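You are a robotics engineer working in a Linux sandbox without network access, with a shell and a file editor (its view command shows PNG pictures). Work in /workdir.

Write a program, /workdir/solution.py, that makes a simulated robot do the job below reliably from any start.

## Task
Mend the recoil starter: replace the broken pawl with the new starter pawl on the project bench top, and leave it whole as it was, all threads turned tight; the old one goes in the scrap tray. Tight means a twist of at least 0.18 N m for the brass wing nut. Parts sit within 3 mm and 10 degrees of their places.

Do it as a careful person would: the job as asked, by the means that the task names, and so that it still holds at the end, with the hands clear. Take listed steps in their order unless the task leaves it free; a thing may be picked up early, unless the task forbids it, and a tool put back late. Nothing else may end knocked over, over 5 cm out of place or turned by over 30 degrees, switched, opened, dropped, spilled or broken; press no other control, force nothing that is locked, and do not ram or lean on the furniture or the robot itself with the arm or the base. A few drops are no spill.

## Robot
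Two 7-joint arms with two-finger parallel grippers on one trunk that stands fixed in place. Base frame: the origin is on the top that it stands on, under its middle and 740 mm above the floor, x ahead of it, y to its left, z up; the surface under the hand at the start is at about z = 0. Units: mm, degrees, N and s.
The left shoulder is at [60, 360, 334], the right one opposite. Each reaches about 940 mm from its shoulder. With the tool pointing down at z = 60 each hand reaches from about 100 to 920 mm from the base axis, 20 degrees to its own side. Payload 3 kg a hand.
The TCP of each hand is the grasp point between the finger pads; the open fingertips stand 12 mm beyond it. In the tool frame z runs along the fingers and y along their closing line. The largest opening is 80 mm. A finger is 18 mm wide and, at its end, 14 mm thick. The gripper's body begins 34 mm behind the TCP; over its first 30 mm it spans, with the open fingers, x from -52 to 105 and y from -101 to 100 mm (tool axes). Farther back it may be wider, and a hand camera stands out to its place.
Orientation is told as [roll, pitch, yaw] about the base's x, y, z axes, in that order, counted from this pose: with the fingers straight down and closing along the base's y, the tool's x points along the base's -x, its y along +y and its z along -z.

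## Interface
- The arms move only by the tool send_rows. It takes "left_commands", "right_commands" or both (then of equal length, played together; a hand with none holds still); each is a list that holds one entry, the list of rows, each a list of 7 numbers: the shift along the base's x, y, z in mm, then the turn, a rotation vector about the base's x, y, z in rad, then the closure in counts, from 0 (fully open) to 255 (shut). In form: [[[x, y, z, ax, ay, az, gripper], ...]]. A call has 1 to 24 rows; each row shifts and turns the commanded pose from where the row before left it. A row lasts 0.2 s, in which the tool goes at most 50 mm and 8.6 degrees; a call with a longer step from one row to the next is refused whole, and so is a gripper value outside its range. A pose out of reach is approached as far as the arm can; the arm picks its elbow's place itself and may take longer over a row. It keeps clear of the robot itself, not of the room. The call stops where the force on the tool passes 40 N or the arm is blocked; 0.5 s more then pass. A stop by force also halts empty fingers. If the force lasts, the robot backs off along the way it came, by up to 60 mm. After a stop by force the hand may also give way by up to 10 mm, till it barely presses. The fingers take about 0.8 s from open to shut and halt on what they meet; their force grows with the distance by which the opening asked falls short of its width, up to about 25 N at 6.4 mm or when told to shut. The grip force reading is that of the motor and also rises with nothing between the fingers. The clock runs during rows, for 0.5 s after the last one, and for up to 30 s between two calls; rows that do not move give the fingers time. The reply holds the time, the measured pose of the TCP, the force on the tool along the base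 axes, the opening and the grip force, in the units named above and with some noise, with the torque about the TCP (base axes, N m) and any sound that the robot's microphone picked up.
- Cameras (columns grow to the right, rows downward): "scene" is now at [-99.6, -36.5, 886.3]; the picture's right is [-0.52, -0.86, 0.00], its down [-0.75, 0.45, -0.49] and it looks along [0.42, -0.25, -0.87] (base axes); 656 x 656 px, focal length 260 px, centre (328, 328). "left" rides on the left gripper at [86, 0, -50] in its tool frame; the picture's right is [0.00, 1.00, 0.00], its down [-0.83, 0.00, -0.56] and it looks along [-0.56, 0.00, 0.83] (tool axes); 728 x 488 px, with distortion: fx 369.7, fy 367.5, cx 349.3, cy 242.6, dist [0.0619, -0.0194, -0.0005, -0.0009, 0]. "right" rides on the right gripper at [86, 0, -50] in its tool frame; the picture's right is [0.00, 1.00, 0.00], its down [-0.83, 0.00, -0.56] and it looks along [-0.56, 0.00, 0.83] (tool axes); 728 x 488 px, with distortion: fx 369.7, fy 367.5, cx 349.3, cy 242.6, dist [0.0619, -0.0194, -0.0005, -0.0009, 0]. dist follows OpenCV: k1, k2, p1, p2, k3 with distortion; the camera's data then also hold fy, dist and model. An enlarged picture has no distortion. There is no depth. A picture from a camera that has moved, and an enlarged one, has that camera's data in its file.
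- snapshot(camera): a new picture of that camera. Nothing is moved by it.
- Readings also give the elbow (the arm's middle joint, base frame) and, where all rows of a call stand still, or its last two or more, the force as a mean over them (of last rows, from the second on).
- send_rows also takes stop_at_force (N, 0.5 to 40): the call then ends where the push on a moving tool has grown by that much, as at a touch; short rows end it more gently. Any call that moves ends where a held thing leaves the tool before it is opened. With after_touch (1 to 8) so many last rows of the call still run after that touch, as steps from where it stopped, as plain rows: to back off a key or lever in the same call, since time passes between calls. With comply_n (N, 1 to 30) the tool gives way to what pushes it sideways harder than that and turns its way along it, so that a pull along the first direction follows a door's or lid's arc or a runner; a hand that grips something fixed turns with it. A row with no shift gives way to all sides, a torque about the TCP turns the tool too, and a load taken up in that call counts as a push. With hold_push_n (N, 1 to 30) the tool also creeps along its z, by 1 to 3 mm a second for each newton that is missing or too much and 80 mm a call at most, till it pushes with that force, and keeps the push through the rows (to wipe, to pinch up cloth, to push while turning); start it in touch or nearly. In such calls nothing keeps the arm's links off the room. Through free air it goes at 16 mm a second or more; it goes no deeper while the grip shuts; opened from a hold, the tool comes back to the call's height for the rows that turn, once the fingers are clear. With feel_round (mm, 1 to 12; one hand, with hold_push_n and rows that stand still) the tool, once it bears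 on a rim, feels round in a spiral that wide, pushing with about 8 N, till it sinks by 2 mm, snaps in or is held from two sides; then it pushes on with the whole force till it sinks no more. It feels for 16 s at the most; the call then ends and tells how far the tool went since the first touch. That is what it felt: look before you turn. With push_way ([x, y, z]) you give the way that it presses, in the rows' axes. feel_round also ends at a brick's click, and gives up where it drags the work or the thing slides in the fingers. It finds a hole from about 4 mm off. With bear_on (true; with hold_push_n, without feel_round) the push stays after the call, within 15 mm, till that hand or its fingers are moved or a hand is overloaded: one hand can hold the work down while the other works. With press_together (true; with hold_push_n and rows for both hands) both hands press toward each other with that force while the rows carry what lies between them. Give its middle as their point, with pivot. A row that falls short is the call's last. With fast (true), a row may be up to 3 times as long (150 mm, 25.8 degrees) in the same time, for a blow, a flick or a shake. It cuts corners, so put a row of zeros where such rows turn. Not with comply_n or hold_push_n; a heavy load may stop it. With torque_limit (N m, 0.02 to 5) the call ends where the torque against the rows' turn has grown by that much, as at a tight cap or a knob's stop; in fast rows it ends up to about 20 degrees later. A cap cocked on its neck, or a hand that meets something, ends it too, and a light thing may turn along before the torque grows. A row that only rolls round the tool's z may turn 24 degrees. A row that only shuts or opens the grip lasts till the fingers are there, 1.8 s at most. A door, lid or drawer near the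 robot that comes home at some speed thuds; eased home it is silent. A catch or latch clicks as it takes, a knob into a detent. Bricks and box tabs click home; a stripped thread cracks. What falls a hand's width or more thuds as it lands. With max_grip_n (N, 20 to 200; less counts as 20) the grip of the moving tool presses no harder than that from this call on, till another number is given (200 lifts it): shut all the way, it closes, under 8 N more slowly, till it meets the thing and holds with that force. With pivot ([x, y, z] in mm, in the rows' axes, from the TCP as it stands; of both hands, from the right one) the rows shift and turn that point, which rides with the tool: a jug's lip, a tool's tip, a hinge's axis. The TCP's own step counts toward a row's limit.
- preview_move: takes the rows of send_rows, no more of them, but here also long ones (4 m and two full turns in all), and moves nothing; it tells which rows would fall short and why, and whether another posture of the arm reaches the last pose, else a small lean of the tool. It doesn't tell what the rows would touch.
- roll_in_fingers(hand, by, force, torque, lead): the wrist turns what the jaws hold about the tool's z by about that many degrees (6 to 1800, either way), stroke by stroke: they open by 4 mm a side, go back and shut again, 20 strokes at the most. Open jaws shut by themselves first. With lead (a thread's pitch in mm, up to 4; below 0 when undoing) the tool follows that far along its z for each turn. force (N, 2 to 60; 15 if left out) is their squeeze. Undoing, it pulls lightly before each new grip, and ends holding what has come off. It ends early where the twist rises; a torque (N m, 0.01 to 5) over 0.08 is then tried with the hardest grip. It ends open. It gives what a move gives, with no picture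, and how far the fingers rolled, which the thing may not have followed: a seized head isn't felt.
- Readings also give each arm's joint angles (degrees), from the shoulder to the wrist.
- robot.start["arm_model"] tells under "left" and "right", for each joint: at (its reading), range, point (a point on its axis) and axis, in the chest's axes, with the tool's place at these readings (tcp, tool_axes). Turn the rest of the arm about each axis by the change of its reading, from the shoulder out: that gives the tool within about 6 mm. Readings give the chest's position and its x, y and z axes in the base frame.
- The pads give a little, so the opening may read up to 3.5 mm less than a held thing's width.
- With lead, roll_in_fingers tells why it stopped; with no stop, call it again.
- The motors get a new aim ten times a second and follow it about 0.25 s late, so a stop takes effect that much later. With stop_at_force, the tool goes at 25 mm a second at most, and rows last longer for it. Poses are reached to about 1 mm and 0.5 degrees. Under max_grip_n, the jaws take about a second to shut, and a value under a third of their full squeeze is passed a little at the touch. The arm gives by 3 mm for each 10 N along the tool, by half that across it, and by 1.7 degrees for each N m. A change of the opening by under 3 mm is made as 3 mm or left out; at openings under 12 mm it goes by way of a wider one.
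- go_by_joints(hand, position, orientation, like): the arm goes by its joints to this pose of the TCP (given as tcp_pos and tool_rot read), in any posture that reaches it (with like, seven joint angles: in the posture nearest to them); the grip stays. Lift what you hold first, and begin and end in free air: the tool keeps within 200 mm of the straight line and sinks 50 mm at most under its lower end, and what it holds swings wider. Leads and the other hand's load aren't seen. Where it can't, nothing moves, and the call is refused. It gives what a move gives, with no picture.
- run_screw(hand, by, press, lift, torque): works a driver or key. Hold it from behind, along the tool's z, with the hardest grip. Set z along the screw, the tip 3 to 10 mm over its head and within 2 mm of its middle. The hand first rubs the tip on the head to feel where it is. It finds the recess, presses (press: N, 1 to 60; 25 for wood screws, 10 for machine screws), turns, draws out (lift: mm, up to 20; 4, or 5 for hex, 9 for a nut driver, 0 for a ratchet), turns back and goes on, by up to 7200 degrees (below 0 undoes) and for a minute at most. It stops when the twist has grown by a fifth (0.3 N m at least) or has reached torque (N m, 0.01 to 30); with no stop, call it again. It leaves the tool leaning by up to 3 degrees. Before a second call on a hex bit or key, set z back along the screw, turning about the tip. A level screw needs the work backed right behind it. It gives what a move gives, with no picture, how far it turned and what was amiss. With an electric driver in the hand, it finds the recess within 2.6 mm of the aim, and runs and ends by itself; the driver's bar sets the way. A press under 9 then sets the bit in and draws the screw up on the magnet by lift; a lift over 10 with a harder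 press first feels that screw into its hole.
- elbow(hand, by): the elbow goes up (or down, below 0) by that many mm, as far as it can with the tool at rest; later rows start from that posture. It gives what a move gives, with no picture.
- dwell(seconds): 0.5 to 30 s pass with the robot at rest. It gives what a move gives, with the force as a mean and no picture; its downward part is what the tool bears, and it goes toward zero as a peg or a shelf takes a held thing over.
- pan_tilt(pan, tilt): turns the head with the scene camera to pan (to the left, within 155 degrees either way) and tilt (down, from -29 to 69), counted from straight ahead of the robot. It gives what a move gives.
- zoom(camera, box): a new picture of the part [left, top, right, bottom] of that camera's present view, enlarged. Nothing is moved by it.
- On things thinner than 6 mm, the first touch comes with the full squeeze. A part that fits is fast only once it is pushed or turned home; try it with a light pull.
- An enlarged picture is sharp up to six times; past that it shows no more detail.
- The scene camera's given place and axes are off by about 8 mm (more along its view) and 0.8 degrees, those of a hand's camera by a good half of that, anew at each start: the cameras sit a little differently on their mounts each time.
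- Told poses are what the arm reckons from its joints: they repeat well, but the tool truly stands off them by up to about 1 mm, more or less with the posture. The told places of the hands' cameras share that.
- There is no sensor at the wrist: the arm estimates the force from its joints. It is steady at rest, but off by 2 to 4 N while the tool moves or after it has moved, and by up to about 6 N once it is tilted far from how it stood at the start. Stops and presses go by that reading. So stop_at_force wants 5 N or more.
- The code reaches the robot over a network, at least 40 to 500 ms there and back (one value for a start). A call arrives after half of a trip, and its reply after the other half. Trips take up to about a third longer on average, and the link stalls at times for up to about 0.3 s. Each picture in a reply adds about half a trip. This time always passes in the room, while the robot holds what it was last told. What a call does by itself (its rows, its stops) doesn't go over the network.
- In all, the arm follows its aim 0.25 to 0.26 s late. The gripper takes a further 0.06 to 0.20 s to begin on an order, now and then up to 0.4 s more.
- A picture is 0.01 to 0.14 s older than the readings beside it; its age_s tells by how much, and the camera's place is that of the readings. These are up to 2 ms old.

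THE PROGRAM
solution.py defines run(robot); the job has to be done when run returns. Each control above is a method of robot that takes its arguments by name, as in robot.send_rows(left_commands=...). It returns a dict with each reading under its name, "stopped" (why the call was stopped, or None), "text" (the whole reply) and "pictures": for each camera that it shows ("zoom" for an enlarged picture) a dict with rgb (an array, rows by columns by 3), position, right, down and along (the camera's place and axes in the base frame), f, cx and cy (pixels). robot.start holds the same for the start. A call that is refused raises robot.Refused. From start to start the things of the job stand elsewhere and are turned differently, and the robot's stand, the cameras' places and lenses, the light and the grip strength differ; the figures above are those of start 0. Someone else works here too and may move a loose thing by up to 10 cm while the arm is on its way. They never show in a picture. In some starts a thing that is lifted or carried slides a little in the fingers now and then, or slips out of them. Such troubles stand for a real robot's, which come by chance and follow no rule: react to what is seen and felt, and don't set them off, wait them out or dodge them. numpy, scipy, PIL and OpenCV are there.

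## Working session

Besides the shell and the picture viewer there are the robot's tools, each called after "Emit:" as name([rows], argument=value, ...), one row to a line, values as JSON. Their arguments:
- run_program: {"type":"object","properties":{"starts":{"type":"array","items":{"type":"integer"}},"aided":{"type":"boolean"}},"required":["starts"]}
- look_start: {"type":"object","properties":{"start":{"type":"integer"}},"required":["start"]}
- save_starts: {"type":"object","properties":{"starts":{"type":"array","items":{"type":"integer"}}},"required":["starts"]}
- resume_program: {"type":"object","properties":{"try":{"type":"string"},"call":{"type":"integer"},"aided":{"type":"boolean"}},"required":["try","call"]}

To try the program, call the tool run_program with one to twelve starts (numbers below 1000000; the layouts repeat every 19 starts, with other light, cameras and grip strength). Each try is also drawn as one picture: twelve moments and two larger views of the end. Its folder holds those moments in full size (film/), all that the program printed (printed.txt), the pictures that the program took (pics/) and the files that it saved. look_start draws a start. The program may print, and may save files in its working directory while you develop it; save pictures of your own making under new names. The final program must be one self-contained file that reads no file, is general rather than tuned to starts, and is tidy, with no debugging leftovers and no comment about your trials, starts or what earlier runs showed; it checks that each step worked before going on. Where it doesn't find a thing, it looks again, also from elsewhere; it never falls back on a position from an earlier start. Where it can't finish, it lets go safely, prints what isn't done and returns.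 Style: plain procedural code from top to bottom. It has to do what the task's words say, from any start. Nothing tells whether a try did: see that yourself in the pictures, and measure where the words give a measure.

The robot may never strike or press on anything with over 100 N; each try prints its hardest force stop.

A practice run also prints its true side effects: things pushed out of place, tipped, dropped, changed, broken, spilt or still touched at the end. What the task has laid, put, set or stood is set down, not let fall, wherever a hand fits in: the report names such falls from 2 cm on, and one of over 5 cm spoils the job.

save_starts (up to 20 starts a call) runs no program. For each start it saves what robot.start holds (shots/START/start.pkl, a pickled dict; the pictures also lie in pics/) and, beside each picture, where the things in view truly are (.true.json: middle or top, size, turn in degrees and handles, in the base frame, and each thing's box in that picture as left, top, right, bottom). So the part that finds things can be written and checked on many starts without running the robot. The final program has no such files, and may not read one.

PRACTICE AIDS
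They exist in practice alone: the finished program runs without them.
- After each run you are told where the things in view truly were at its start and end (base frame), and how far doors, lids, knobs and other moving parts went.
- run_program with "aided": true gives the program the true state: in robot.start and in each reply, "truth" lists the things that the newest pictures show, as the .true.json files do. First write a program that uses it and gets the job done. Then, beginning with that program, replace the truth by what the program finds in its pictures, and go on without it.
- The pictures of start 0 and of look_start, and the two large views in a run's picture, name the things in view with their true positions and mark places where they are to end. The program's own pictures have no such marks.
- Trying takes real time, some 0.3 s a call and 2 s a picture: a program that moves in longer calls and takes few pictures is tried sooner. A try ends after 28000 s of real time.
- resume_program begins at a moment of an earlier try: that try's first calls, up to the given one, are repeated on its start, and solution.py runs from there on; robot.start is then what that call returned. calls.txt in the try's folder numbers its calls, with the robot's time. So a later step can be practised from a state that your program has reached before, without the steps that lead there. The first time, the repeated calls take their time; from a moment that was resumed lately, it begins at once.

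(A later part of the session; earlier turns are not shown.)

```bash
cd /workdir && sed -n '300,2000p' runs/018_start0/log.txt | sed 's/ !! left_tcp_pos.*//' | grep -v 'locate\|refine\|see_starter\|look v' | cut -c1-220 | tail -n +221 | grep -v '> see_nut\|release_nut'; tail -40 runs/018_start0/log.txt | sed 's/ !! left_tcp_pos.*//' | cut -c1-200
```

```text
  < grip_nut  = -179.90 
  send#205 l 9 t 433.5 [257.2, -298.3, 95.0] [0.0, 0.4, -165.2] F [-0.2, 1.9, 2.7] Tz -0.11 w 17.1 q3 57.8 
        TRUTH brass wing nut [257.0, -298.0, 88.0] 15.0 0
    send#206 l 3 t 435.2 [258.5, -299.0, 94.3] [0.0, 0.4, -164.7] F [1.6, -1.8, 2.1] Tz -0.03 w 48.1 q3 57.6 
    < see_nut  = 78.82 (0.0 0.0 78.8|35.6 t0.0)
  > grip_nut -1
    send#208 l 24 t 441.7 [259.2, -299.0, 94.6] [0.3, -0.3, 14.1] F [-0.1, -0.1, 0.5] Tz -0.15 w 48.1 q3 33.0 
    send#209 l 1 t 443.7 [258.8, -298.4, 94.2] [0.4, -0.3, 14.1] F [-0.2, 2.2, 1.7] Tz -0.17 w 17.1 q3 33.0 
  < grip_nut  = -179.10 
  send#210 l 9 t 446.2 [256.5, -298.2, 93.5] [-0.2, -0.2, -165.2] F [-3.1, 3.2, 2.3] Tz -0.04 w 17.1 q3 57.3 
        TRUTH brass wing nut [257.0, -298.0, 87.0] -164.0 0
    send#211 l 3 t 448.5 [256.4, -298.2, 93.4] [-0.1, -0.2, -165.4] F [1.3, 0.0, 1.6] Tz 0.03 w 48.1 q3 57.3 
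    < see_nut  = 78.18 (0.0 0.0 78.2|-143.2 t0.0)
  > grip_nut -1
    send#213 l 24 t 454.8 [260.9, -298.6, 93.7] [0.0, 0.0, 16.3] F [-1.2, -1.8, 1.1] Tz -0.06 w 48.1 q3 32.1 
    send#214 l 1 t 455.9 [261.0, -298.7, 93.8] [0.0, 0.0, 16.2] F [-0.9, -1.9, 1.0] Tz -0.05 w 48.1 q3 32.1 
    send#215 l 4 t 457.8 [257.4, -297.7, 128.5] [0.1, -0.1, 15.7] F [2.7, -1.6, 1.1] Tz 0.0 w 48.1 q3 42.0 
    < see_nut  = 78.11 (0.0 0.0 78.1|-142.7 t0.0)
    send#217 l 2 t 459.7 [257.4, -297.9, 118.1] [0.1, -0.1, 15.7] F [2.1, -3.2, 3.4] Tz 0.02 w 48.1 q3 41.3 
    send#218 l 10 t 462.5 [257.8, -298.2, 94.3] [-0.1, 0.1, 16.0] F [0.0, -1.2, 2.3] Tz -0.02 w 48.1 q3 39.7 
    send#219 l 1 t 463.9 [257.6, -297.9, 94.2] [-0.1, 0.1, 16.0] F [0.2, 0.1, 2.3] Tz -0.04 w 17.1 q3 39.7 
  < grip_nut  = -181.00 
  send#220 l 10 t 467.4 [257.3, -297.8, 93.7] [0.0, 0.4, -148.2] F [-2.3, 0.6, 1.5] Tz -0.03 w 17.1 q3 59.5 !! stopped in row 10 (left hand): the arm was blocked; the commanded pose is now the measured one
        TRUTH brass wing nut [257.0, -298.0, 87.0] 32.0 0
    send#221 l 3 t 469.2 [257.2, -297.8, 93.7] [0.0, 0.4, -147.9] F [-1.9, 0.3, 1.4] Tz 0.0 w 48.1 q3 59.4 
    < see_nut  = 77.65 (0.0 0.0 77.6|54.3 t0.0)
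  > grip_nut -1
    send#223 l 24 t 475.4 [256.8, -297.8, 93.9] [0.0, -0.2, 29.6] F [1.0, -1.7, 1.7] Tz -0.11 w 48.1 q3 28.8 
    send#224 l 1 t 477.3 [257.3, -297.6, 93.7] [0.0, -0.2, 29.5] F [1.3, -2.6, 1.3] Tz -0.14 w 17.1 q3 28.9 
  < grip_nut  = -194.50 
  send#225 l 10 t 480.2 [257.1, -297.7, 93.1] [-0.2, 0.0, -165.3] F [-2.2, 0.1, 1.5] Tz -0.04 w 17.1 q3 55.6 
        TRUTH starter pawl [228.0, -286.0, 55.0] 159.0 0
        TRUTH brass wing nut [257.0, -298.0, 86.0] -162.0 0
    send#226 l 3 t 482.0 [257.4, -297.9, 92.2] [-0.2, 0.0, -164.7] F [1.7, -0.6, 1.7] Tz -0.05 w 48.1 q3 55.4 
    < see_nut  = 76.92 (0.0 0.0 76.9|-141.5 t0.0)
  > grip_nut -1
    send#228 l 24 t 488.3 [256.9, -297.7, 92.5] [0.1, -0.1, 17.0] F [0.3, -3.2, 1.8] Tz 0.01 w 48.1 q3 30.0 
    send#229 l 1 t 489.8 [257.1, -297.6, 92.2] [0.2, -0.1, 16.9] F [-0.1, 0.2, 2.8] Tz -0.01 w 17.1 q3 30.0 
  < grip_nut  = -181.90 
  send#230 l 10 t 492.6 [257.1, -297.5, 91.4] [0.2, -0.3, -165.2] F [-0.5, 1.2, 3.1] Tz -0.01 w 17.1 q3 56.4 
        TRUTH brass wing nut [257.0, -298.0, 85.0] 16.0 0
    send#231 l 3 t 494.4 [258.0, -298.1, 91.4] [0.2, -0.3, -164.7] F [0.5, -1.5, 3.3] Tz -0.08 w 48.1 q3 56.3 
    < see_nut  = 76.28 (0.0 0.0 76.3|36.5 t0.0)
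  > grip_nut -1
    send#233 l 24 t 500.8 [257.7, -297.8, 91.7] [0.1, 0.1, 15.2] F [-2.0, -0.9, 1.8] Tz -0.01 w 48.1 q3 30.8 
    send#234 l 1 t 502.7 [257.6, -297.5, 91.6] [0.1, 0.1, 15.1] F [-1.7, 0.4, 1.6] Tz -0.04 w 17.1 q3 30.8 
  < grip_nut  = -180.10 
  send#235 l 10 t 505.5 [256.6, -297.6, 91.0] [0.2, 0.3, -165.3] F [-2.3, 2.8, 3.1] Tz -0.06 w 17.1 q3 55.9 
        TRUTH brass wing nut [257.0, -298.0, 85.0] -165.0 0
    send#236 l 3 t 507.5 [256.6, -297.6, 91.0] [0.2, 0.3, -165.5] F [1.0, -2.0, 0.4] Tz -0.03 w 48.1 q3 55.8 
    < see_nut  = 75.77 (0.0 0.0 75.8|-142.3 t0.0)
  > grip_nut -1
    send#238 l 24 t 513.8 [257.2, -298.4, 91.0] [-0.1, 0.0, 16.8] F [0.7, -1.5, 0.5] Tz -0.12 w 48.1 q3 30.1 
    send#239 l 1 t 515.2 [257.1, -297.9, 90.6] [0.0, 0.0, 16.7] F [-0.7, 0.1, 0.8] Tz -0.08 w 17.1 q3 30.1 
  < grip_nut  = -181.70 
  send#240 l 10 t 516.3 [257.1, -297.9, 90.6] [0.0, 0.0, 11.3] F [-1.9, 3.1, 2.4] Tz 0.03 w 17.1 q3 30.9 
        TRUTH brass wing nut [257.0, -298.0, 85.0] -170.0 0
    send#241 l 3 t 518.5 [257.1, -297.8, 90.6] [0.0, 0.0, 11.3] F [-0.1, -0.3, 1.6] Tz 0.01 w 48.1 q3 30.9 
    < see_nut  = 75.68 (0.0 0.0 75.7|-149.6 t0.0)
  > grip_nut -1
    send#243 l 2 t 520.5 [257.8, -298.3, 90.6] [0.0, 0.0, 9.5] F [0.5, -2.5, 1.0] Tz 0.02 w 48.1 q3 31.2 
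    send#244 l 1 t 522.1 [257.5, -297.8, 90.5] [0.1, 0.0, 9.5] F [-0.5, 0.4, 1.9] Tz 0.05 w 17.1 q3 31.2 
  < grip_nut  = -174.50 
  send#245 l 9 t 524.8 [256.8, -297.6, 90.0] [-0.3, -0.1, -165.6] F [-3.2, 2.5, 1.0] Tz -0.03 w 17.1 q3 55.3 
        TRUTH brass wing nut [257.0, -297.0, 84.0] 15.0 0
    send#246 l 3 t 527.0 [256.8, -297.6, 89.9] [-0.3, -0.1, -165.8] F [-0.3, -1.5, 1.3] Tz -0.03 w 48.1 q3 55.3 
    < see_nut  = 75.06 (0.0 0.0 75.1|35.7 t0.0)
  > grip_nut -1
    send#248 l 24 t 533.3 [257.7, -297.5, 89.6] [0.1, 0.2, 14.8] F [0.9, -2.6, 2.5] Tz -0.11 w 48.1 q3 29.7 
    send#249 l 1 t 534.8 [257.6, -297.2, 89.5] [0.2, 0.2, 14.7] F [0.6, -1.7, 2.0] Tz -0.14 w 17.1 q3 29.7 
  < grip_nut  = -179.70 
  > wind_till_tight -179.70
    send#250 l 1 t 535.9 [257.5, -297.2, 89.5] [0.0, -0.1, 8.9] F [0.8, -2.3, 2.5] Tz -0.02 w 17.1 q3 30.4 
          TRUTH brass wing nut [257.0, -297.0, 84.0] 9.0 0
    send#251 l 1 t 537.7 [257.5, -297.3, 89.5] [0.0, -0.1, 3.1] F [1.3, -1.3, 4.0] Tz -0.08 w 17.1 q3 31.3 
          TRUTH brass wing nut [257.0, -297.0, 84.0] 3.0 0
    send#252 l 1 t 538.7 [257.5, -297.3, 89.5] [0.0, -0.1, -3.2] F [1.7, -3.6, 3.0] Tz -0.03 w 17.1 q3 32.2 
          TRUTH brass wing nut [257.0, -297.0, 84.0] -3.0 0
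    send#253 l 1 t 539.7 [257.5, -297.4, 89.5] [0.0, -0.1, -9.1] F [2.6, -6.5, 2.5] Tz -0.05 w 17.1 q3 33.1 
          TRUTH brass wing nut [257.0, -297.0, 84.0] -9.0 0
    send#254 l 1 t 541.5 [257.5, -297.4, 89.4] [0.0, -0.1, -15.1] F [1.4, -4.1, 2.5] Tz 0.0 w 17.1 q3 33.9 
          TRUTH brass wing nut [257.0, -297.0, 84.0] -15.0 0
    send#255 l 1 t 542.5 [257.5, -297.4, 89.4] [0.0, -0.1, -21.2] F [1.1, -2.8, 0.2] Tz -0.12 w 17.1 q3 34.8 
          TRUTH recoil starter [277.0, -305.0, 44.0] -22.0 0
          TRUTH brass wing nut [257.0, -297.0, 84.0] -21.0 0
    send#256 l 1 t 543.5 [257.5, -297.5, 89.4] [0.0, 0.0, -27.0] F [0.2, -1.4, -1.9] Tz 0.02 w 17.1 q3 35.6 
          TRUTH brass wing nut [257.0, -297.0, 84.0] -27.0 0
    send#257 l 1 t 544.6 [257.8, -297.3, 89.4] [0.0, 0.0, -33.2] F [1.1, -2.0, -2.0] Tz -0.03 w 17.1 q3 37.6 
          TRUTH guide plate [258.0, -297.0, 68.0] -16.0 0
          TRUTH brass wing nut [257.0, -297.0, 84.0] -33.0 0
    send#258 l 1 t 545.6 [257.6, -297.4, 89.4] [0.0, 0.0, -39.1] F [-0.9, 3.1, 1.3] Tz -0.13 w 17.1 q3 38.4 
          TRUTH brass wing nut [257.0, -297.0, 84.0] -39.0 0
    send#259 l 1 t 546.6 [257.4, -297.6, 89.4] [0.0, 0.0, -45.4] F [1.7, -0.1, -3.3] Tz -0.13 w 17.1 q3 39.3 
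          TRUTH brass wing nut [257.0, -297.0, 84.0] -45.0 0
    send#260 l 1 t 547.6 [257.3, -297.6, 89.4] [0.0, 0.0, -51.1] F [3.4, -0.7, -3.1] Tz -0.05 w 17.1 q3 40.0 
          TRUTH brass wing nut [257.0, -297.0, 84.0] -51.0 0
    send#261 l 1 t 548.6 [257.4, -297.8, 89.4] [0.0, 0.0, -57.0] F [1.2, -1.7, -4.0] Tz -0.1 w 17.1 q3 40.8 
          TRUTH brass wing nut [257.0, -298.0, 84.0] -57.0 0
    send#262 l 1 t 549.6 [257.7, -297.7, 89.4] [0.0, 0.0, -63.3] F [-0.6, -4.0, -1.2] Tz -0.04 w 17.1 q3 41.6 
          TRUTH brass wing nut [257.0, -297.0, 84.0] -63.0 0
    send#263 l 1 t 550.7 [257.7, -297.6, 89.4] [0.0, 0.0, -69.1] F [-0.2, -2.6, -2.8] Tz 0.02 w 17.1 q3 42.3 
          TRUTH brass wing nut [257.0, -297.0, 84.0] -69.0 0
    send#264 l 1 t 551.7 [257.6, -297.5, 89.4] [0.0, 0.0, -75.4] F [-0.1, -2.2, -2.4] Tz -0.08 w 17.1 q3 43.1 
          TRUTH brass wing nut [257.0, -297.0, 84.0] -75.0 0
    send#265 l 1 t 552.8 [257.5, -297.4, 89.3] [0.0, 0.0, -81.2] F [1.9, -1.9, -2.8] Tz -0.1 w 17.1 q3 43.8 
          TRUTH brass wing nut [257.0, -297.0, 84.0] -81.0 0
    send#266 l 1 t 553.8 [257.5, -297.2, 89.3] [0.0, 0.0, -87.1] F [2.6, -0.1, -2.2] Tz -0.03 w 17.1 q3 45.6 
          TRUTH brass wing nut [257.0, -297.0, 84.0] -87.0 0
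    send#267 l 1 t 554.9 [257.6, -297.3, 89.3] [0.0, 0.1, -93.1] F [0.9, -2.9, -2.6] Tz 0.01 w 17.1 q3 46.3 
          TRUTH brass wing nut [258.0, -297.0, 84.0] -93.0 0
    send#268 l 1 t 555.9 [257.4, -297.6, 89.3] [0.0, 0.1, -99.0] F [1.5, -2.7, -3.8] Tz -0.06 w 17.1 q3 47.0 
          TRUTH brass wing nut [257.0, -297.0, 84.0] -98.0 0
    send#269 l 1 t 556.9 [257.3, -297.6, 89.3] [0.0, 0.1, -105.3] F [1.8, -1.9, -2.5] Tz -0.12 w 17.1 q3 47.7 
          TRUTH brass wing nut [257.0, -297.0, 84.0] -105.0 0
    send#270 l 1 t 557.9 [257.2, -297.8, 89.3] [0.0, 0.1, -111.2] F [0.3, -2.6, -2.0] Tz -0.03 w 17.1 q3 48.3 
          TRUTH brass wing nut [257.0, -298.0, 84.0] -111.0 0
    send#271 l 1 t 558.9 [257.4, -297.9, 89.3] [0.0, 0.2, -117.2] F [-2.0, -1.6, -2.0] Tz -0.11 w 17.1 q3 48.9 
          TRUTH brass wing nut [257.0, -298.0, 84.0] -117.0 0
    send#272 l 1 t 559.9 [257.6, -297.8, 89.3] [0.0, 0.2, -123.0] F [-0.5, -1.0, -0.9] Tz -0.08 w 17.1 q3 49.5 
          TRUTH brass wing nut [258.0, -298.0, 84.0] -122.0 0
    send#273 l 1 t 560.9 [257.6, -297.5, 89.3] [0.0, -0.2, -129.3] F [2.1, -2.1, -1.8] Tz -0.01 w 17.1 q3 50.3 
          TRUTH brass wing nut [258.0, -297.0, 84.0] -128.0 0
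    send#274 l 1 t 562.0 [257.6, -297.5, 89.3] [0.0, -0.2, -135.0] F [4.1, -4.5, -0.1] Tz -0.04 w 17.1 q3 50.9 
          TRUTH brass wing nut [258.0, -297.0, 84.0] -134.0 0
    send#275 l 1 t 562.9 [257.6, -297.1, 89.3] [0.0, -0.2, -141.1] F [0.9, -2.7, -2.0] Tz -0.06 w 17.1 q3 52.6 
          TRUTH brass wing nut [258.0, -297.0, 84.0] -140.0 0
    send#276 l 1 t 564.2 [257.4, -298.2, 89.3] [0.0, -0.1, -147.0] F [0.6, -1.8, -0.6] Tz -0.05 w 17.1 q3 53.1 
          TRUTH brass wing nut [258.0, -298.0, 84.0] -146.0 0
    send#277 l 1 t 565.2 [257.7, -298.0, 89.3] [0.0, -0.1, -153.1] F [1.3, -0.1, -2.3] Tz -0.05 w 17.1 q3 53.6 
          TRUTH brass wing nut [258.0, -298.0, 84.0] -152.0 0
    send#278 l 1 t 566.2 [257.7, -297.9, 89.3] [0.0, -0.1, -159.0] F [0.1, -4.5, -2.3] Tz -0.03 w 17.1 q3 54.2 
          TRUTH brass wing nut [258.0, -298.0, 84.0] -158.0 0
  < wind_till_tight  = False 
    send#279 l 3 t 569.2 [257.5, -298.1, 87.2] [0.0, -0.1, -159.0] F [-0.7, -3.7, 3.3] Tz -0.06 w 48.1 q3 54.0 
    < see_nut  = 74.44 (0.0 0.0 74.4|-135.2 t0.0)
  > grip_nut -1
    send#281 l 24 t 575.6 [258.0, -297.5, 91.9] [0.1, 0.1, 22.8] F [1.0, -2.9, 1.3] Tz -0.05 w 48.1 q3 27.1 
    send#282 l 1 t 577.0 [257.5, -298.3, 92.1] [0.1, 0.1, 22.7] F [0.2, -3.0, 1.5] Tz -0.1 w 16.8 q3 27.2 
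  < grip_nut  = -187.70 
  > wind_till_tight -187.70
    send#283 l 1 t 578.0 [257.5, -298.2, 92.1] [0.1, 0.1, 16.9] F [0.1, -3.9, 1.8] Tz -0.02 w 16.8 q3 28.0 
          TRUTH brass wing nut [258.0, -298.0, 84.0] -164.0 0
    send#284 l 1 t 579.1 [257.4, -298.1, 92.1] [0.1, 0.1, 10.7] F [1.1, -1.0, 3.3] Tz -0.03 w 16.8 q3 29.0 
          TRUTH brass wing nut [258.0, -298.0, 83.0] -170.0 0
    send#285 l 1 t 580.1 [257.4, -298.0, 92.1] [0.1, 0.0, 4.6] F [0.3, -1.6, 2.7] Tz -0.21 w 16.8 q3 31.3 
          TRUTH brass wing nut [258.0, -298.0, 83.0] -176.0 0
    send#286 l 1 t 581.1 [257.4, -298.0, 92.0] [0.1, 0.0, -1.3] F [1.4, -1.8, 1.8] Tz -0.23 w 16.8 q3 32.2 
          TRUTH brass wing nut [258.0, -298.0, 83.0] 178.0 0
    send#287 l 1 t 582.1 [257.4, -297.9, 92.0] [0.1, 0.0, -7.2] F [-1.4, 0.7, 2.3] Tz 0.02 w 16.8 q3 33.0 
          TRUTH brass wing nut [258.0, -298.0, 83.0] 172.0 0
    send#288 l 1 t 583.1 [257.4, -297.8, 92.0] [0.1, 0.1, -13.2] F [-1.8, 1.9, 2.3] Tz -0.1 w 16.8 q3 33.9 
          TRUTH brass wing nut [258.0, -298.0, 83.0] 166.0 0
    send#289 l 1 t 584.2 [257.4, -297.7, 92.0] [0.1, 0.1, -19.2] F [-1.2, 0.1, 2.5] Tz -0.14 w 16.8 q3 34.8 
          TRUTH brass wing nut [258.0, -298.0, 83.0] 160.0 0
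    send#290 l 1 t 585.2 [257.4, -297.7, 92.0] [0.1, 0.1, -25.1] F [-1.9, 1.8, 4.1] Tz -0.02 w 16.8 q3 35.6 
          TRUTH brass wing nut [258.0, -298.0, 83.0] 154.0 0
    send#291 l 1 t 586.2 [257.5, -297.6, 91.9] [0.0, 0.2, -31.2] F [-2.0, 3.0, 3.8] Tz -0.07 w 16.8 q3 36.5 
          TRUTH brass wing nut [258.0, -298.0, 83.0] 148.0 0
    send#292 l 1 t 587.3 [257.5, -297.5, 91.9] [0.0, 0.0, -37.2] F [-1.8, 3.4, 4.5] Tz -0.06 w 16.8 q3 37.2 
          TRUTH brass wing nut [258.0, -298.0, 83.0] 142.0 0
    send#293 l 1 t 588.3 [257.5, -297.5, 91.9] [0.0, 0.0, -43.1] F [-1.7, 2.0, 2.6] Tz -0.16 w 16.8 q3 38.1 
          TRUTH brass wing nut [258.0, -298.0, 83.0] 136.0 0
    send#294 l 1 t 589.3 [257.6, -297.5, 91.9] [0.0, 0.1, -49.1] F [-1.0, -0.9, 2.1] Tz -0.1 w 16.8 q3 38.9 
          TRUTH brass wing nut [258.0, -298.0, 83.0] 130.0 0
    send#295 l 1 t 590.4 [257.7, -297.4, 91.8] [0.0, 0.2, -55.4] F [-0.7, -0.7, 2.1] Tz -0.14 w 16.8 q3 39.7 
          TRUTH brass wing nut [258.0, -298.0, 83.0] 124.0 0
    send#296 l 1 t 591.5 [257.7, -297.4, 91.8] [0.2, 0.0, -61.2] F [0.2, 0.4, 1.5] Tz -0.02 w 16.8 q3 41.6 
          TRUTH brass wing nut [258.0, -298.0, 83.0] 118.0 0
    send#297 l 1 t 592.5 [257.8, -297.4, 91.8] [0.2, 0.0, -67.1] F [1.4, -0.2, 1.1] Tz -0.08 w 16.8 q3 42.3 
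          TRUTH brass wing nut [258.0, -298.0, 83.0] 112.0 0
    send#298 l 1 t 593.5 [257.8, -297.4, 91.8] [0.3, 0.2, -73.2] F [1.9, -0.4, 0.4] Tz -0.06 w 16.8 q3 43.1 
          TRUTH brass wing nut [258.0, -298.0, 83.0] 106.0 0
    send#299 l 1 t 594.5 [257.9, -297.4, 91.8] [0.1, 0.1, -79.1] F [0.4, 0.2, 2.9] Tz -0.03 w 16.8 q3 43.8 
          TRUTH brass wing nut [258.0, -298.0, 83.0] 100.0 0
    send#300 l 1 t 595.5 [257.9, -297.2, 91.7] [0.2, 0.2, -85.1] F [2.3, 2.9, 2.0] Tz -0.01 w 16.8 q3 44.6 
          TRUTH brass wing nut [258.0, -298.0, 83.0] 94.0 0
    send#301 l 1 t 596.5 [257.9, -297.1, 91.7] [0.1, 0.0, -91.3] F [2.7, 2.0, 0.8] Tz -0.02 w 16.8 q3 45.3 
          TRUTH brass wing nut [258.0, -298.0, 83.0] 88.0 0
    send#302 l 1 t 597.5 [258.0, -297.2, 91.7] [0.1, 0.2, -97.0] F [2.2, 1.1, 2.6] Tz -0.05 w 16.8 q3 45.9 
          TRUTH brass wing nut [258.0, -298.0, 83.0] 83.0 0
    send#303 l 1 t 598.5 [258.1, -297.2, 91.7] [0.0, 0.1, -103.3] F [1.5, 0.0, 2.1] Tz 0.05 w 16.8 q3 46.7 
          TRUTH brass wing nut [258.0, -298.0, 83.0] 76.0 0
    send#304 l 1 t 599.6 [258.1, -297.2, 91.7] [0.1, 0.2, -109.3] F [1.8, -0.5, 0.2] Tz -0.02 w 16.8 q3 47.3 
          TRUTH brass wing nut [258.0, -298.0, 83.0] 70.0 0
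    send#305 l 1 t 600.6 [258.2, -297.3, 91.6] [0.0, 0.1, -115.2] F [1.7, 2.0, 2.3] Tz -0.08 w 16.8 q3 49.0 
          TRUTH brass wing nut [258.0, -298.0, 83.0] 65.0 0
    send#306 l 1 t 601.7 [258.2, -297.3, 91.6] [0.0, -0.1, -121.3] F [3.4, 2.3, 2.4] Tz 0.02 w 16.8 q3 49.7 
          TRUTH brass wing nut [258.0, -298.0, 83.0] 58.0 0
    send#307 l 1 t 602.8 [258.3, -297.3, 91.6] [0.1, 0.1, -127.1] F [1.6, 3.4, 2.8] Tz -0.09 w 16.8 q3 50.3 
          TRUTH brass wing nut [258.0, -298.0, 83.0] 53.0 0
    send#308 l 1 t 603.8 [258.3, -297.4, 91.6] [0.1, -0.1, -133.2] F [4.0, 2.0, 3.9] Tz -0.04 w 16.8 q3 50.9 
          TRUTH brass wing nut [258.0, -298.0, 83.0] 47.0 0
    send#309 l 1 t 604.8 [258.3, -297.4, 91.6] [0.1, 0.1, -139.1] F [3.2, 3.0, 1.8] Tz 0.02 w 16.8 q3 51.4 
          TRUTH brass wing nut [258.0, -298.0, 83.0] 41.0 0
    send#310 l 1 t 605.8 [258.4, -297.5, 91.5] [0.1, 0.2, -145.0] F [2.5, 2.3, 4.1] Tz -0.08 w 16.8 q3 52.0 
          TRUTH brass wing nut [258.0, -298.0, 83.0] 35.0 0
    send#311 l 1 t 606.9 [258.4, -297.5, 91.5] [0.2, 0.1, -151.1] F [3.4, 0.4, 1.9] Tz -0.11 w 16.8 q3 52.6 
          TRUTH brass wing nut [258.0, -298.0, 83.0] 29.0 0
    send#312 l 1 t 607.9 [258.4, -297.6, 91.5] [0.1, 0.2, -157.1] F [1.8, 2.6, 2.1] Tz -0.08 w 16.8 q3 53.1 
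          TRUTH brass wing nut [258.0, -298.0, 83.0] 23.0 0
    send#313 l 1 t 608.9 [258.4, -297.7, 91.5] [-0.1, 0.1, -163.3] F [4.2, 0.8, 2.3] Tz -0.12 w 16.8 q3 54.9 
          TRUTH brass wing nut [258.0, -298.0, 83.0] 17.0 0
  < wind_till_tight  = False 
    send#314 l 3 t 611.1 [258.4, -297.7, 91.4] [-0.1, 0.1, -163.3] F [3.7, -3.0, 2.3] Tz -0.11 w 47.8 q3 54.9 
    < see_nut  = 73.77 (0.0 0.0 73.8|39.5 t0.0)
  > grip_nut -1
    send#316 l 24 t 617.5 [257.9, -297.8, 90.2] [0.1, -0.2, 17.9] F [-0.5, -2.5, 1.1] Tz -0.02 w 47.8 q3 28.8 
    send#317 l 1 t 619.0 [257.9, -297.7, 90.0] [0.1, -0.2, 17.8] F [-0.8, -2.3, 1.3] Tz -0.01 w 17.1 q3 28.8 
  < grip_nut  = -182.80 
  > wind_till_tight -182.80
    send#318 l 1 t 620.1 [257.9, -297.7, 90.0] [0.1, -0.2, 11.8] F [-2.3, -3.7, 2.2] Tz -0.02 w 17.1 q3 29.7 
          TRUTH brass wing nut [258.0, -298.0, 83.0] 11.0 0
    send#319 l 1 t 621.1 [257.9, -297.7, 90.0] [0.1, -0.2, 11.4] F [0.0, -3.0, 3.1] Tz -0.04 w 17.1 q3 29.7 
    send#320 l 1 t 626.0 [242.2, -307.3, 98.4] [-2.0, 0.8, 5.3] F [-1.8, -0.5, -4.8] Tz -0.03 w 16.5 q3 61.9 !! stopped in row 1 (left hand): the arm was blocked (forearm on something outside); the commanded pose is now 
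          TRUTH recoil starter [270.0, -313.0, 47.0] -19.0 2
          TRUTH guide plate [250.0, -307.0, 72.0] -13.0 2
          TRUTH starter pawl [278.0, -316.0, 58.0] -18.0 2
          TRUTH brass wing nut [250.0, -307.0, 87.0] 21.0 2
    send#321 l 1 t 627.2 [241.9, -308.7, 98.0] [-2.1, 0.6, 1.3] F [3.3, 1.4, -4.2] Tz -0.16 w 16.5 q3 62.0 !! stopped in row 1 (left hand): the arm was blocked (hand on the robot's body); the commanded pose is now the me
          TRUTH brass wing nut [250.0, -309.0, 87.0] 17.0 2
    send#322 l 1 t 628.6 [239.6, -309.3, 97.6] [-2.2, 0.9, -4.7] F [3.4, -2.0, -5.4] Tz -0.02 w 16.5 q3 62.3 !! stopped in row 1 (left hand): the arm was blocked (forearm on something outside); the commanded pose is now 
          TRUTH recoil starter [267.0, -317.0, 46.0] -17.0 1
          TRUTH guide plate [247.0, -311.0, 71.0] -12.0 1
          TRUTH starter pawl [276.0, -319.0, 57.0] -17.0 1
          TRUTH brass wing nut [247.0, -310.0, 86.0] 11.0 1
    send#323 l 1 t 629.6 [239.1, -309.5, 97.1] [-2.1, 1.2, -5.1] F [3.8, -0.3, -3.2] Tz -0.07 w 16.5 q3 62.4 !! stopped in row 1 (left hand): the arm was blocked (hand on the robot's body); the commanded pose is now the 
    send#324 l 1 t 630.7 [238.6, -309.5, 96.6] [-2.1, 1.4, -6.0] F [3.7, 1.5, -0.8] Tz 0.06 w 16.5 q3 62.4 !! stopped in row 1 (left hand): the arm was blocked (hand on the robot's body); the commanded pose is now the me
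    send#325 l 1 t 632.2 [237.6, -310.0, 95.8] [-2.0, 2.0, -6.7] F [3.1, 0.8, -3.3] Tz -0.1 w 16.5 q3 62.6 !! stopped in row 1 (left hand): the arm was blocked (forearm on something outside); the commanded pose is now th
    send#326 l 1 t 633.3 [237.1, -310.3, 95.3] [-2.0, 2.3, -7.1] F [2.4, 0.8, -4.5] Tz -0.03 w 16.5 q3 62.6 !! stopped in row 1 (left hand): the arm was blocked (hand on the robot's body); the commanded pose is now the m
          TRUTH guide plate [245.0, -312.0, 68.0] -11.0 0
          TRUTH brass wing nut [245.0, -312.0, 83.0] 9.0 0
    send#327 l 1 t 634.3 [237.1, -310.5, 94.8] [-2.0, 2.4, -7.3] F [1.3, -0.2, -3.2] Tz -0.02 w 16.5 q3 62.7 !! stopped in row 1 (left hand): the arm was blocked (hand on the robot's body); the commanded pose is now the 
    send#328 l 1 t 635.3 [236.9, -309.9, 95.0] [-1.9, 2.3, -13.2] F [2.3, 1.1, -1.4] Tz -0.02 w 16.5 q3 62.9 
          TRUTH brass wing nut [244.0, -312.0, 83.0] 3.0 0
    send#329 l 1 t 636.3 [237.3, -309.4, 95.0] [-1.8, 2.1, -18.9] F [1.9, 3.0, -1.5] Tz -0.06 w 16.5 q3 63.2 
          TRUTH brass wing nut [244.0, -312.0, 83.0] -3.0 0
    send#330 l 1 t 637.5 [237.1, -309.8, 94.8] [-2.0, 2.0, -21.0] F [0.2, -1.8, 0.0] Tz 0.03 w 16.5 q3 63.3 !! stopped in row 1 (left hand): the arm was blocked (forearm on something outside); the commanded pose is now t
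          TRUTH starter pawl [273.0, -322.0, 55.0] -16.0 0
    send#331 l 1 t 638.5 [237.4, -309.2, 94.7] [-1.9, 1.9, -27.1] F [3.5, 0.8, -1.7] Tz -0.13 w 16.5 q3 63.5 
          TRUTH brass wing nut [244.0, -313.0, 83.0] -11.0 0
    send#332 l 1 t 639.6 [237.7, -308.5, 94.7] [-1.7, 1.9, -32.8] F [1.3, 3.3, 1.7] Tz 0.03 w 16.5 q3 63.7 
          TRUTH brass wing nut [244.0, -313.0, 83.0] -16.0 0
    send#333 l 1 t 640.5 [237.7, -308.4, 94.7] [-1.6, 1.8, -33.1] F [1.7, -0.5, 1.9] Tz -0.01 w 16.5 q3 63.7 !! stopped in row 1 (left hand): the arm was blocked (forearm on something outside); the commanded pose is now 
    send#334 l 1 t 641.5 [238.2, -308.1, 94.6] [-1.6, 1.7, -39.0] F [1.5, 0.7, 2.1] Tz 0.01 w 16.5 q3 63.9 
          TRUTH brass wing nut [244.0, -313.0, 83.0] -22.0 0
    send#335 l 1 t 642.6 [238.5, -307.8, 94.6] [-1.5, 1.9, -42.2] F [2.5, 2.0, 4.3] Tz 0.07 w 16.5 q3 64.1 
          TRUTH brass wing nut [244.0, -313.0, 83.0] -25.0 0
    send#336 l 1 t 643.7 [238.5, -307.8, 94.6] [-1.5, 1.9, -42.2] F [2.6, 1.7, 4.7] Tz 0.04 w 16.5 q3 64.1 
    send#337 l 1 t 644.7 [238.5, -307.8, 94.6] [-1.5, 1.9, -42.2] F [2.5, 1.9, 4.4] Tz 0.03 w 16.5 q3 64.1 
    send#338 l 1 t 645.8 [238.5, -307.8, 94.6] [-1.5, 1.9, -42.3] F [2.7, 2.1, 4.4] Tz 0.03 w 16.5 q3 64.1 
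    send#339 l 1 t 646.8 [238.5, -307.8, 94.6] [-1.4, 1.9, -42.3] F [2.6, 2.2, 4.5] Tz 0.03 w 16.5 q3 64.1 
    send#340 l 1 t 647.8 [238.5, -307.8, 94.6] [-1.4, 1.9, -42.3] F [2.7, 2.0, 4.4] Tz 0.01 w 16.5 q3 64.1 
    send#341 l 1 t 648.8 [238.5, -307.8, 94.6] [-1.4, 1.9, -42.3] F [2.5, 2.1, 4.3] Tz 0.02 w 16.5 q3 64.1 
    send#342 l 1 t 649.9 [238.5, -307.8, 94.6] [-1.4, 1.9, -42.3] F [2.6, 1.8, 4.5] Tz 0.01 w 16.5 q3 64.1 
    send#343 l 1 t 650.9 [238.5, -307.8, 94.6] [-1.4, 1.9, -42.3] F [2.7, 1.9, 4.5] Tz 0.01 w 16.5 q3 64.1 
    send#344 l 1 t 651.9 [238.5, -307.8, 94.6] [-1.4, 1.9, -42.3] F [2.6, 1.9, 4.4] Tz 0.02 w 16.5 q3 64.1 
    send#345 l 1 t 653.0 [238.5, -307.8, 94.6] [-1.4, 1.9, -42.3] F [2.7, 2.1, 4.6] Tz 0.01 w 16.5 q3 64.1 
    send#346 l 1 t 654.0 [238.5, -307.8, 94.6] [-1.4, 1.9, -42.3] F [2.8, 1.7, 4.4] Tz 0.01 w 16.5 q3 64.1 
    send#347 l 1 t 655.0 [238.5, -307.8, 94.6] [-1.4, 1.9, -42.3] F [2.5, 1.9, 4.3] Tz 0.01 w 16.5 q3 64.1 
  < wind_till_tight  = False 
    send#348 l 3 t 657.0 [238.5, -307.8, 94.5] [-1.4, 1.8, -42.3] F [1.8, -2.3, 3.3] Tz -0.05 w 48.4 q3 64.1 
      send#350 l 6 t 659.8 [243.2, -313.6, 125.2] [-0.2, 0.0, -21.3] F [-1.6, -1.0, 2.7] Tz -0.01 w 48.4 q3 63.2 
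            TRUTH starter pawl [215.0, -305.0, 55.0] 164.0 0
      send#352 l 5 t 662.3 [244.5, -313.3, 125.5] [-0.2, -0.1, -10.7] F [1.3, -1.5, 1.0] Tz -0.05 w 48.4 q3 61.7 
      send#354 l 4 t 664.6 [243.9, -313.0, 124.6] [-0.2, -0.1, -5.5] F [0.6, -2.5, 2.3] Tz -0.03 w 48.4 q3 61.0 
    send#340 l 1 t 647.8 [238.5, -307.8, 94.6] [-1.4, 1.9, -42.3] F [2.7, 2.0, 4.4] Tz 0.01 w 16.5 q3 64.1 
    send#341 l 1 t 648.8 [238.5, -307.8, 94.6] [-1.4, 1.9, -42.3] F [2.5, 2.1, 4.3] Tz 0.02 w 16.5 q3 64.1 
    send#342 l 1 t 649.9 [238.5, -307.8, 94.6] [-1.4, 1.9, -42.3] F [2.6, 1.8, 4.5] Tz 0.01 w 16.5 q3 64.1 
    send#343 l 1 t 650.9 [238.5, -307.8, 94.6] [-1.4, 1.9, -42.3] F [2.7, 1.9, 4.5] Tz 0.01 w 16.5 q3 64.1 
    send#344 l 1 t 651.9 [238.5, -307.8, 94.6] [-1.4, 1.9, -42.3] F [2.6, 1.9, 4.4] Tz 0.02 w 16.5 q3 64.1 
    send#345 l 1 t 653.0 [238.5, -307.8, 94.6] [-1.4, 1.9, -42.3] F [2.7, 2.1, 4.6] Tz 0.01 w 16.5 q3 64.1 
    send#346 l 1 t 654.0 [238.5, -307.8, 94.6] [-1.4, 1.9, -42.3] F [2.8, 1.7, 4.4] Tz 0.01 w 16.5 q3 64.1 
    send#347 l 1 t 655.0 [238.5, -307.8, 94.6] [-1.4, 1.9, -42.3] F [2.5, 1.9, 4.3] Tz 0.01 w 16.5 q3 64.1 
  < wind_till_tight  = False 
  > release_nut 
    send#348 l 3 t 657.0 [238.5, -307.8, 94.5] [-1.4, 1.8, -42.3] F [1.8, -2.3, 3.3] Tz -0.05 w 48.4 q3 64.1 
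    > see_nut 
      > see_starter 
        look v58 left (238.5 -307.8 94.5|-42.3 t2.3)
        < locate v58 RIM (257.8 -297.8 -0.2|-21.8 t0.0) 14 0 = [0.89 (244.2 -313.2 -0.4|-21.8 t0.0)] 
        < locate v58 HOUSING (244.2 -313.2 -0.4|-21.8 t0.0) 2 8 = [0.88 (244.2 -313.2 -0.4|-16.2 t0.0)] 
          refine [v58] shape (244.2 -313.2 -0.4|-16.2 t0.0) -> 0.78 (244.2 -313.3 -0.3|-16.1 t0.0)
      < see_starter  = v58 (244.2 -313.3 -0.3|-16.1 t0.0)
        refine [v58] NUT (244.2 -313.3 78.1|-36.8 t0.0) -> 0.18 (244.1 -313.4 77.9|-36.3 t0.0)
        refine [v58] NUT (244.2 -313.3 78.1|-30.8 t0.0) -> 0.15 (244.1 -313.3 78.2|-32.7 t0.0)
      send#350 l 6 t 659.8 [243.2, -313.6, 125.2] [-0.2, 0.0, -21.3] F [-1.6, -1.0, 2.7] Tz -0.01 w 48.4 q3 63.2 
            TRUTH starter pawl [215.0, -305.0, 55.0] 164.0 0
      > see_starter 
        look v59 left (243.2 -313.6 125.2|-21.3 t0.2)
        < locate v59 RIM (244.2 -313.3 -0.3|-16.1 t0.0) 14 0 = [0.95 (244.2 -313.0 0.1|-16.1 t0.0)] 
        < locate v59 HOUSING (244.2 -313.0 0.1|-16.1 t0.0) 2 8 = [0.93 (244.2 -313.0 0.1|-16.2 t0.0)] 
          refine [v59] shape (244.2 -313.0 0.1|-16.2 t0.0) -> 0.77 (244.2 -313.0 0.1|-16.1 t0.0)
      < see_starter  = v59 (244.2 -313.0 0.1|-16.1 t0.0)
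        refine [v59] NUT (244.2 -313.0 78.4|-36.8 t0.0) -> 0.13 (244.2 -313.0 78.1|-35.6 t0.0)
        refine [v59] NUT (244.2 -313.0 78.4|-24.8 t0.0) -> 0.13 (244.2 -313.1 79.3|-25.8 t0.0)
      send#352 l 5 t 662.3 [244.5, -313.3, 125.5] [-0.2, -0.1, -10.7] F [1.3, -1.5, 1.0] Tz -0.05 w 48.4 q3 61.7 
      > see_starter 
        look v60 left (244.5 -313.3 125.5|-10.7 t0.2)
        < locate v60 RIM (244.2 -313.0 0.1|-16.1 t0.0) 14 0 = [0.95 (244.3 -312.9 -0.1|-16.1 t0.0)] 
        < locate v60 HOUSING (244.3 -312.9 -0.1|-16.1 t0.0) 2 8 = [0.93 (244.3 -312.9 -0.1|-16.2 t0.0)] 
          refine [v60] shape (244.3 -312.9 -0.1|-16.2 t0.0) -> 0.76 (244.3 -313.0 -0.1|-16.1 t0.0)
      < see_starter  = v60 (244.3 -313.0 -0.1|-16.1 t0.0)
        refine [v60] NUT (244.3 -313.0 78.3|-36.8 t0.0) -> 0.07 (244.3 -313.0 78.9|-36.6 t0.0)
        refine [v60] NUT (244.3 -313.0 78.3|-24.8 t0.0) -> 0.23 (244.3 -313.1 77.6|-25.9 t0.0)
      send#354 l 4 t 664.6 [243.9, -313.0, 124.6] [-0.2, -0.1, -5.5] F [0.6, -2.5, 2.3] Tz -0.03 w 48.4 q3 61.0 
```

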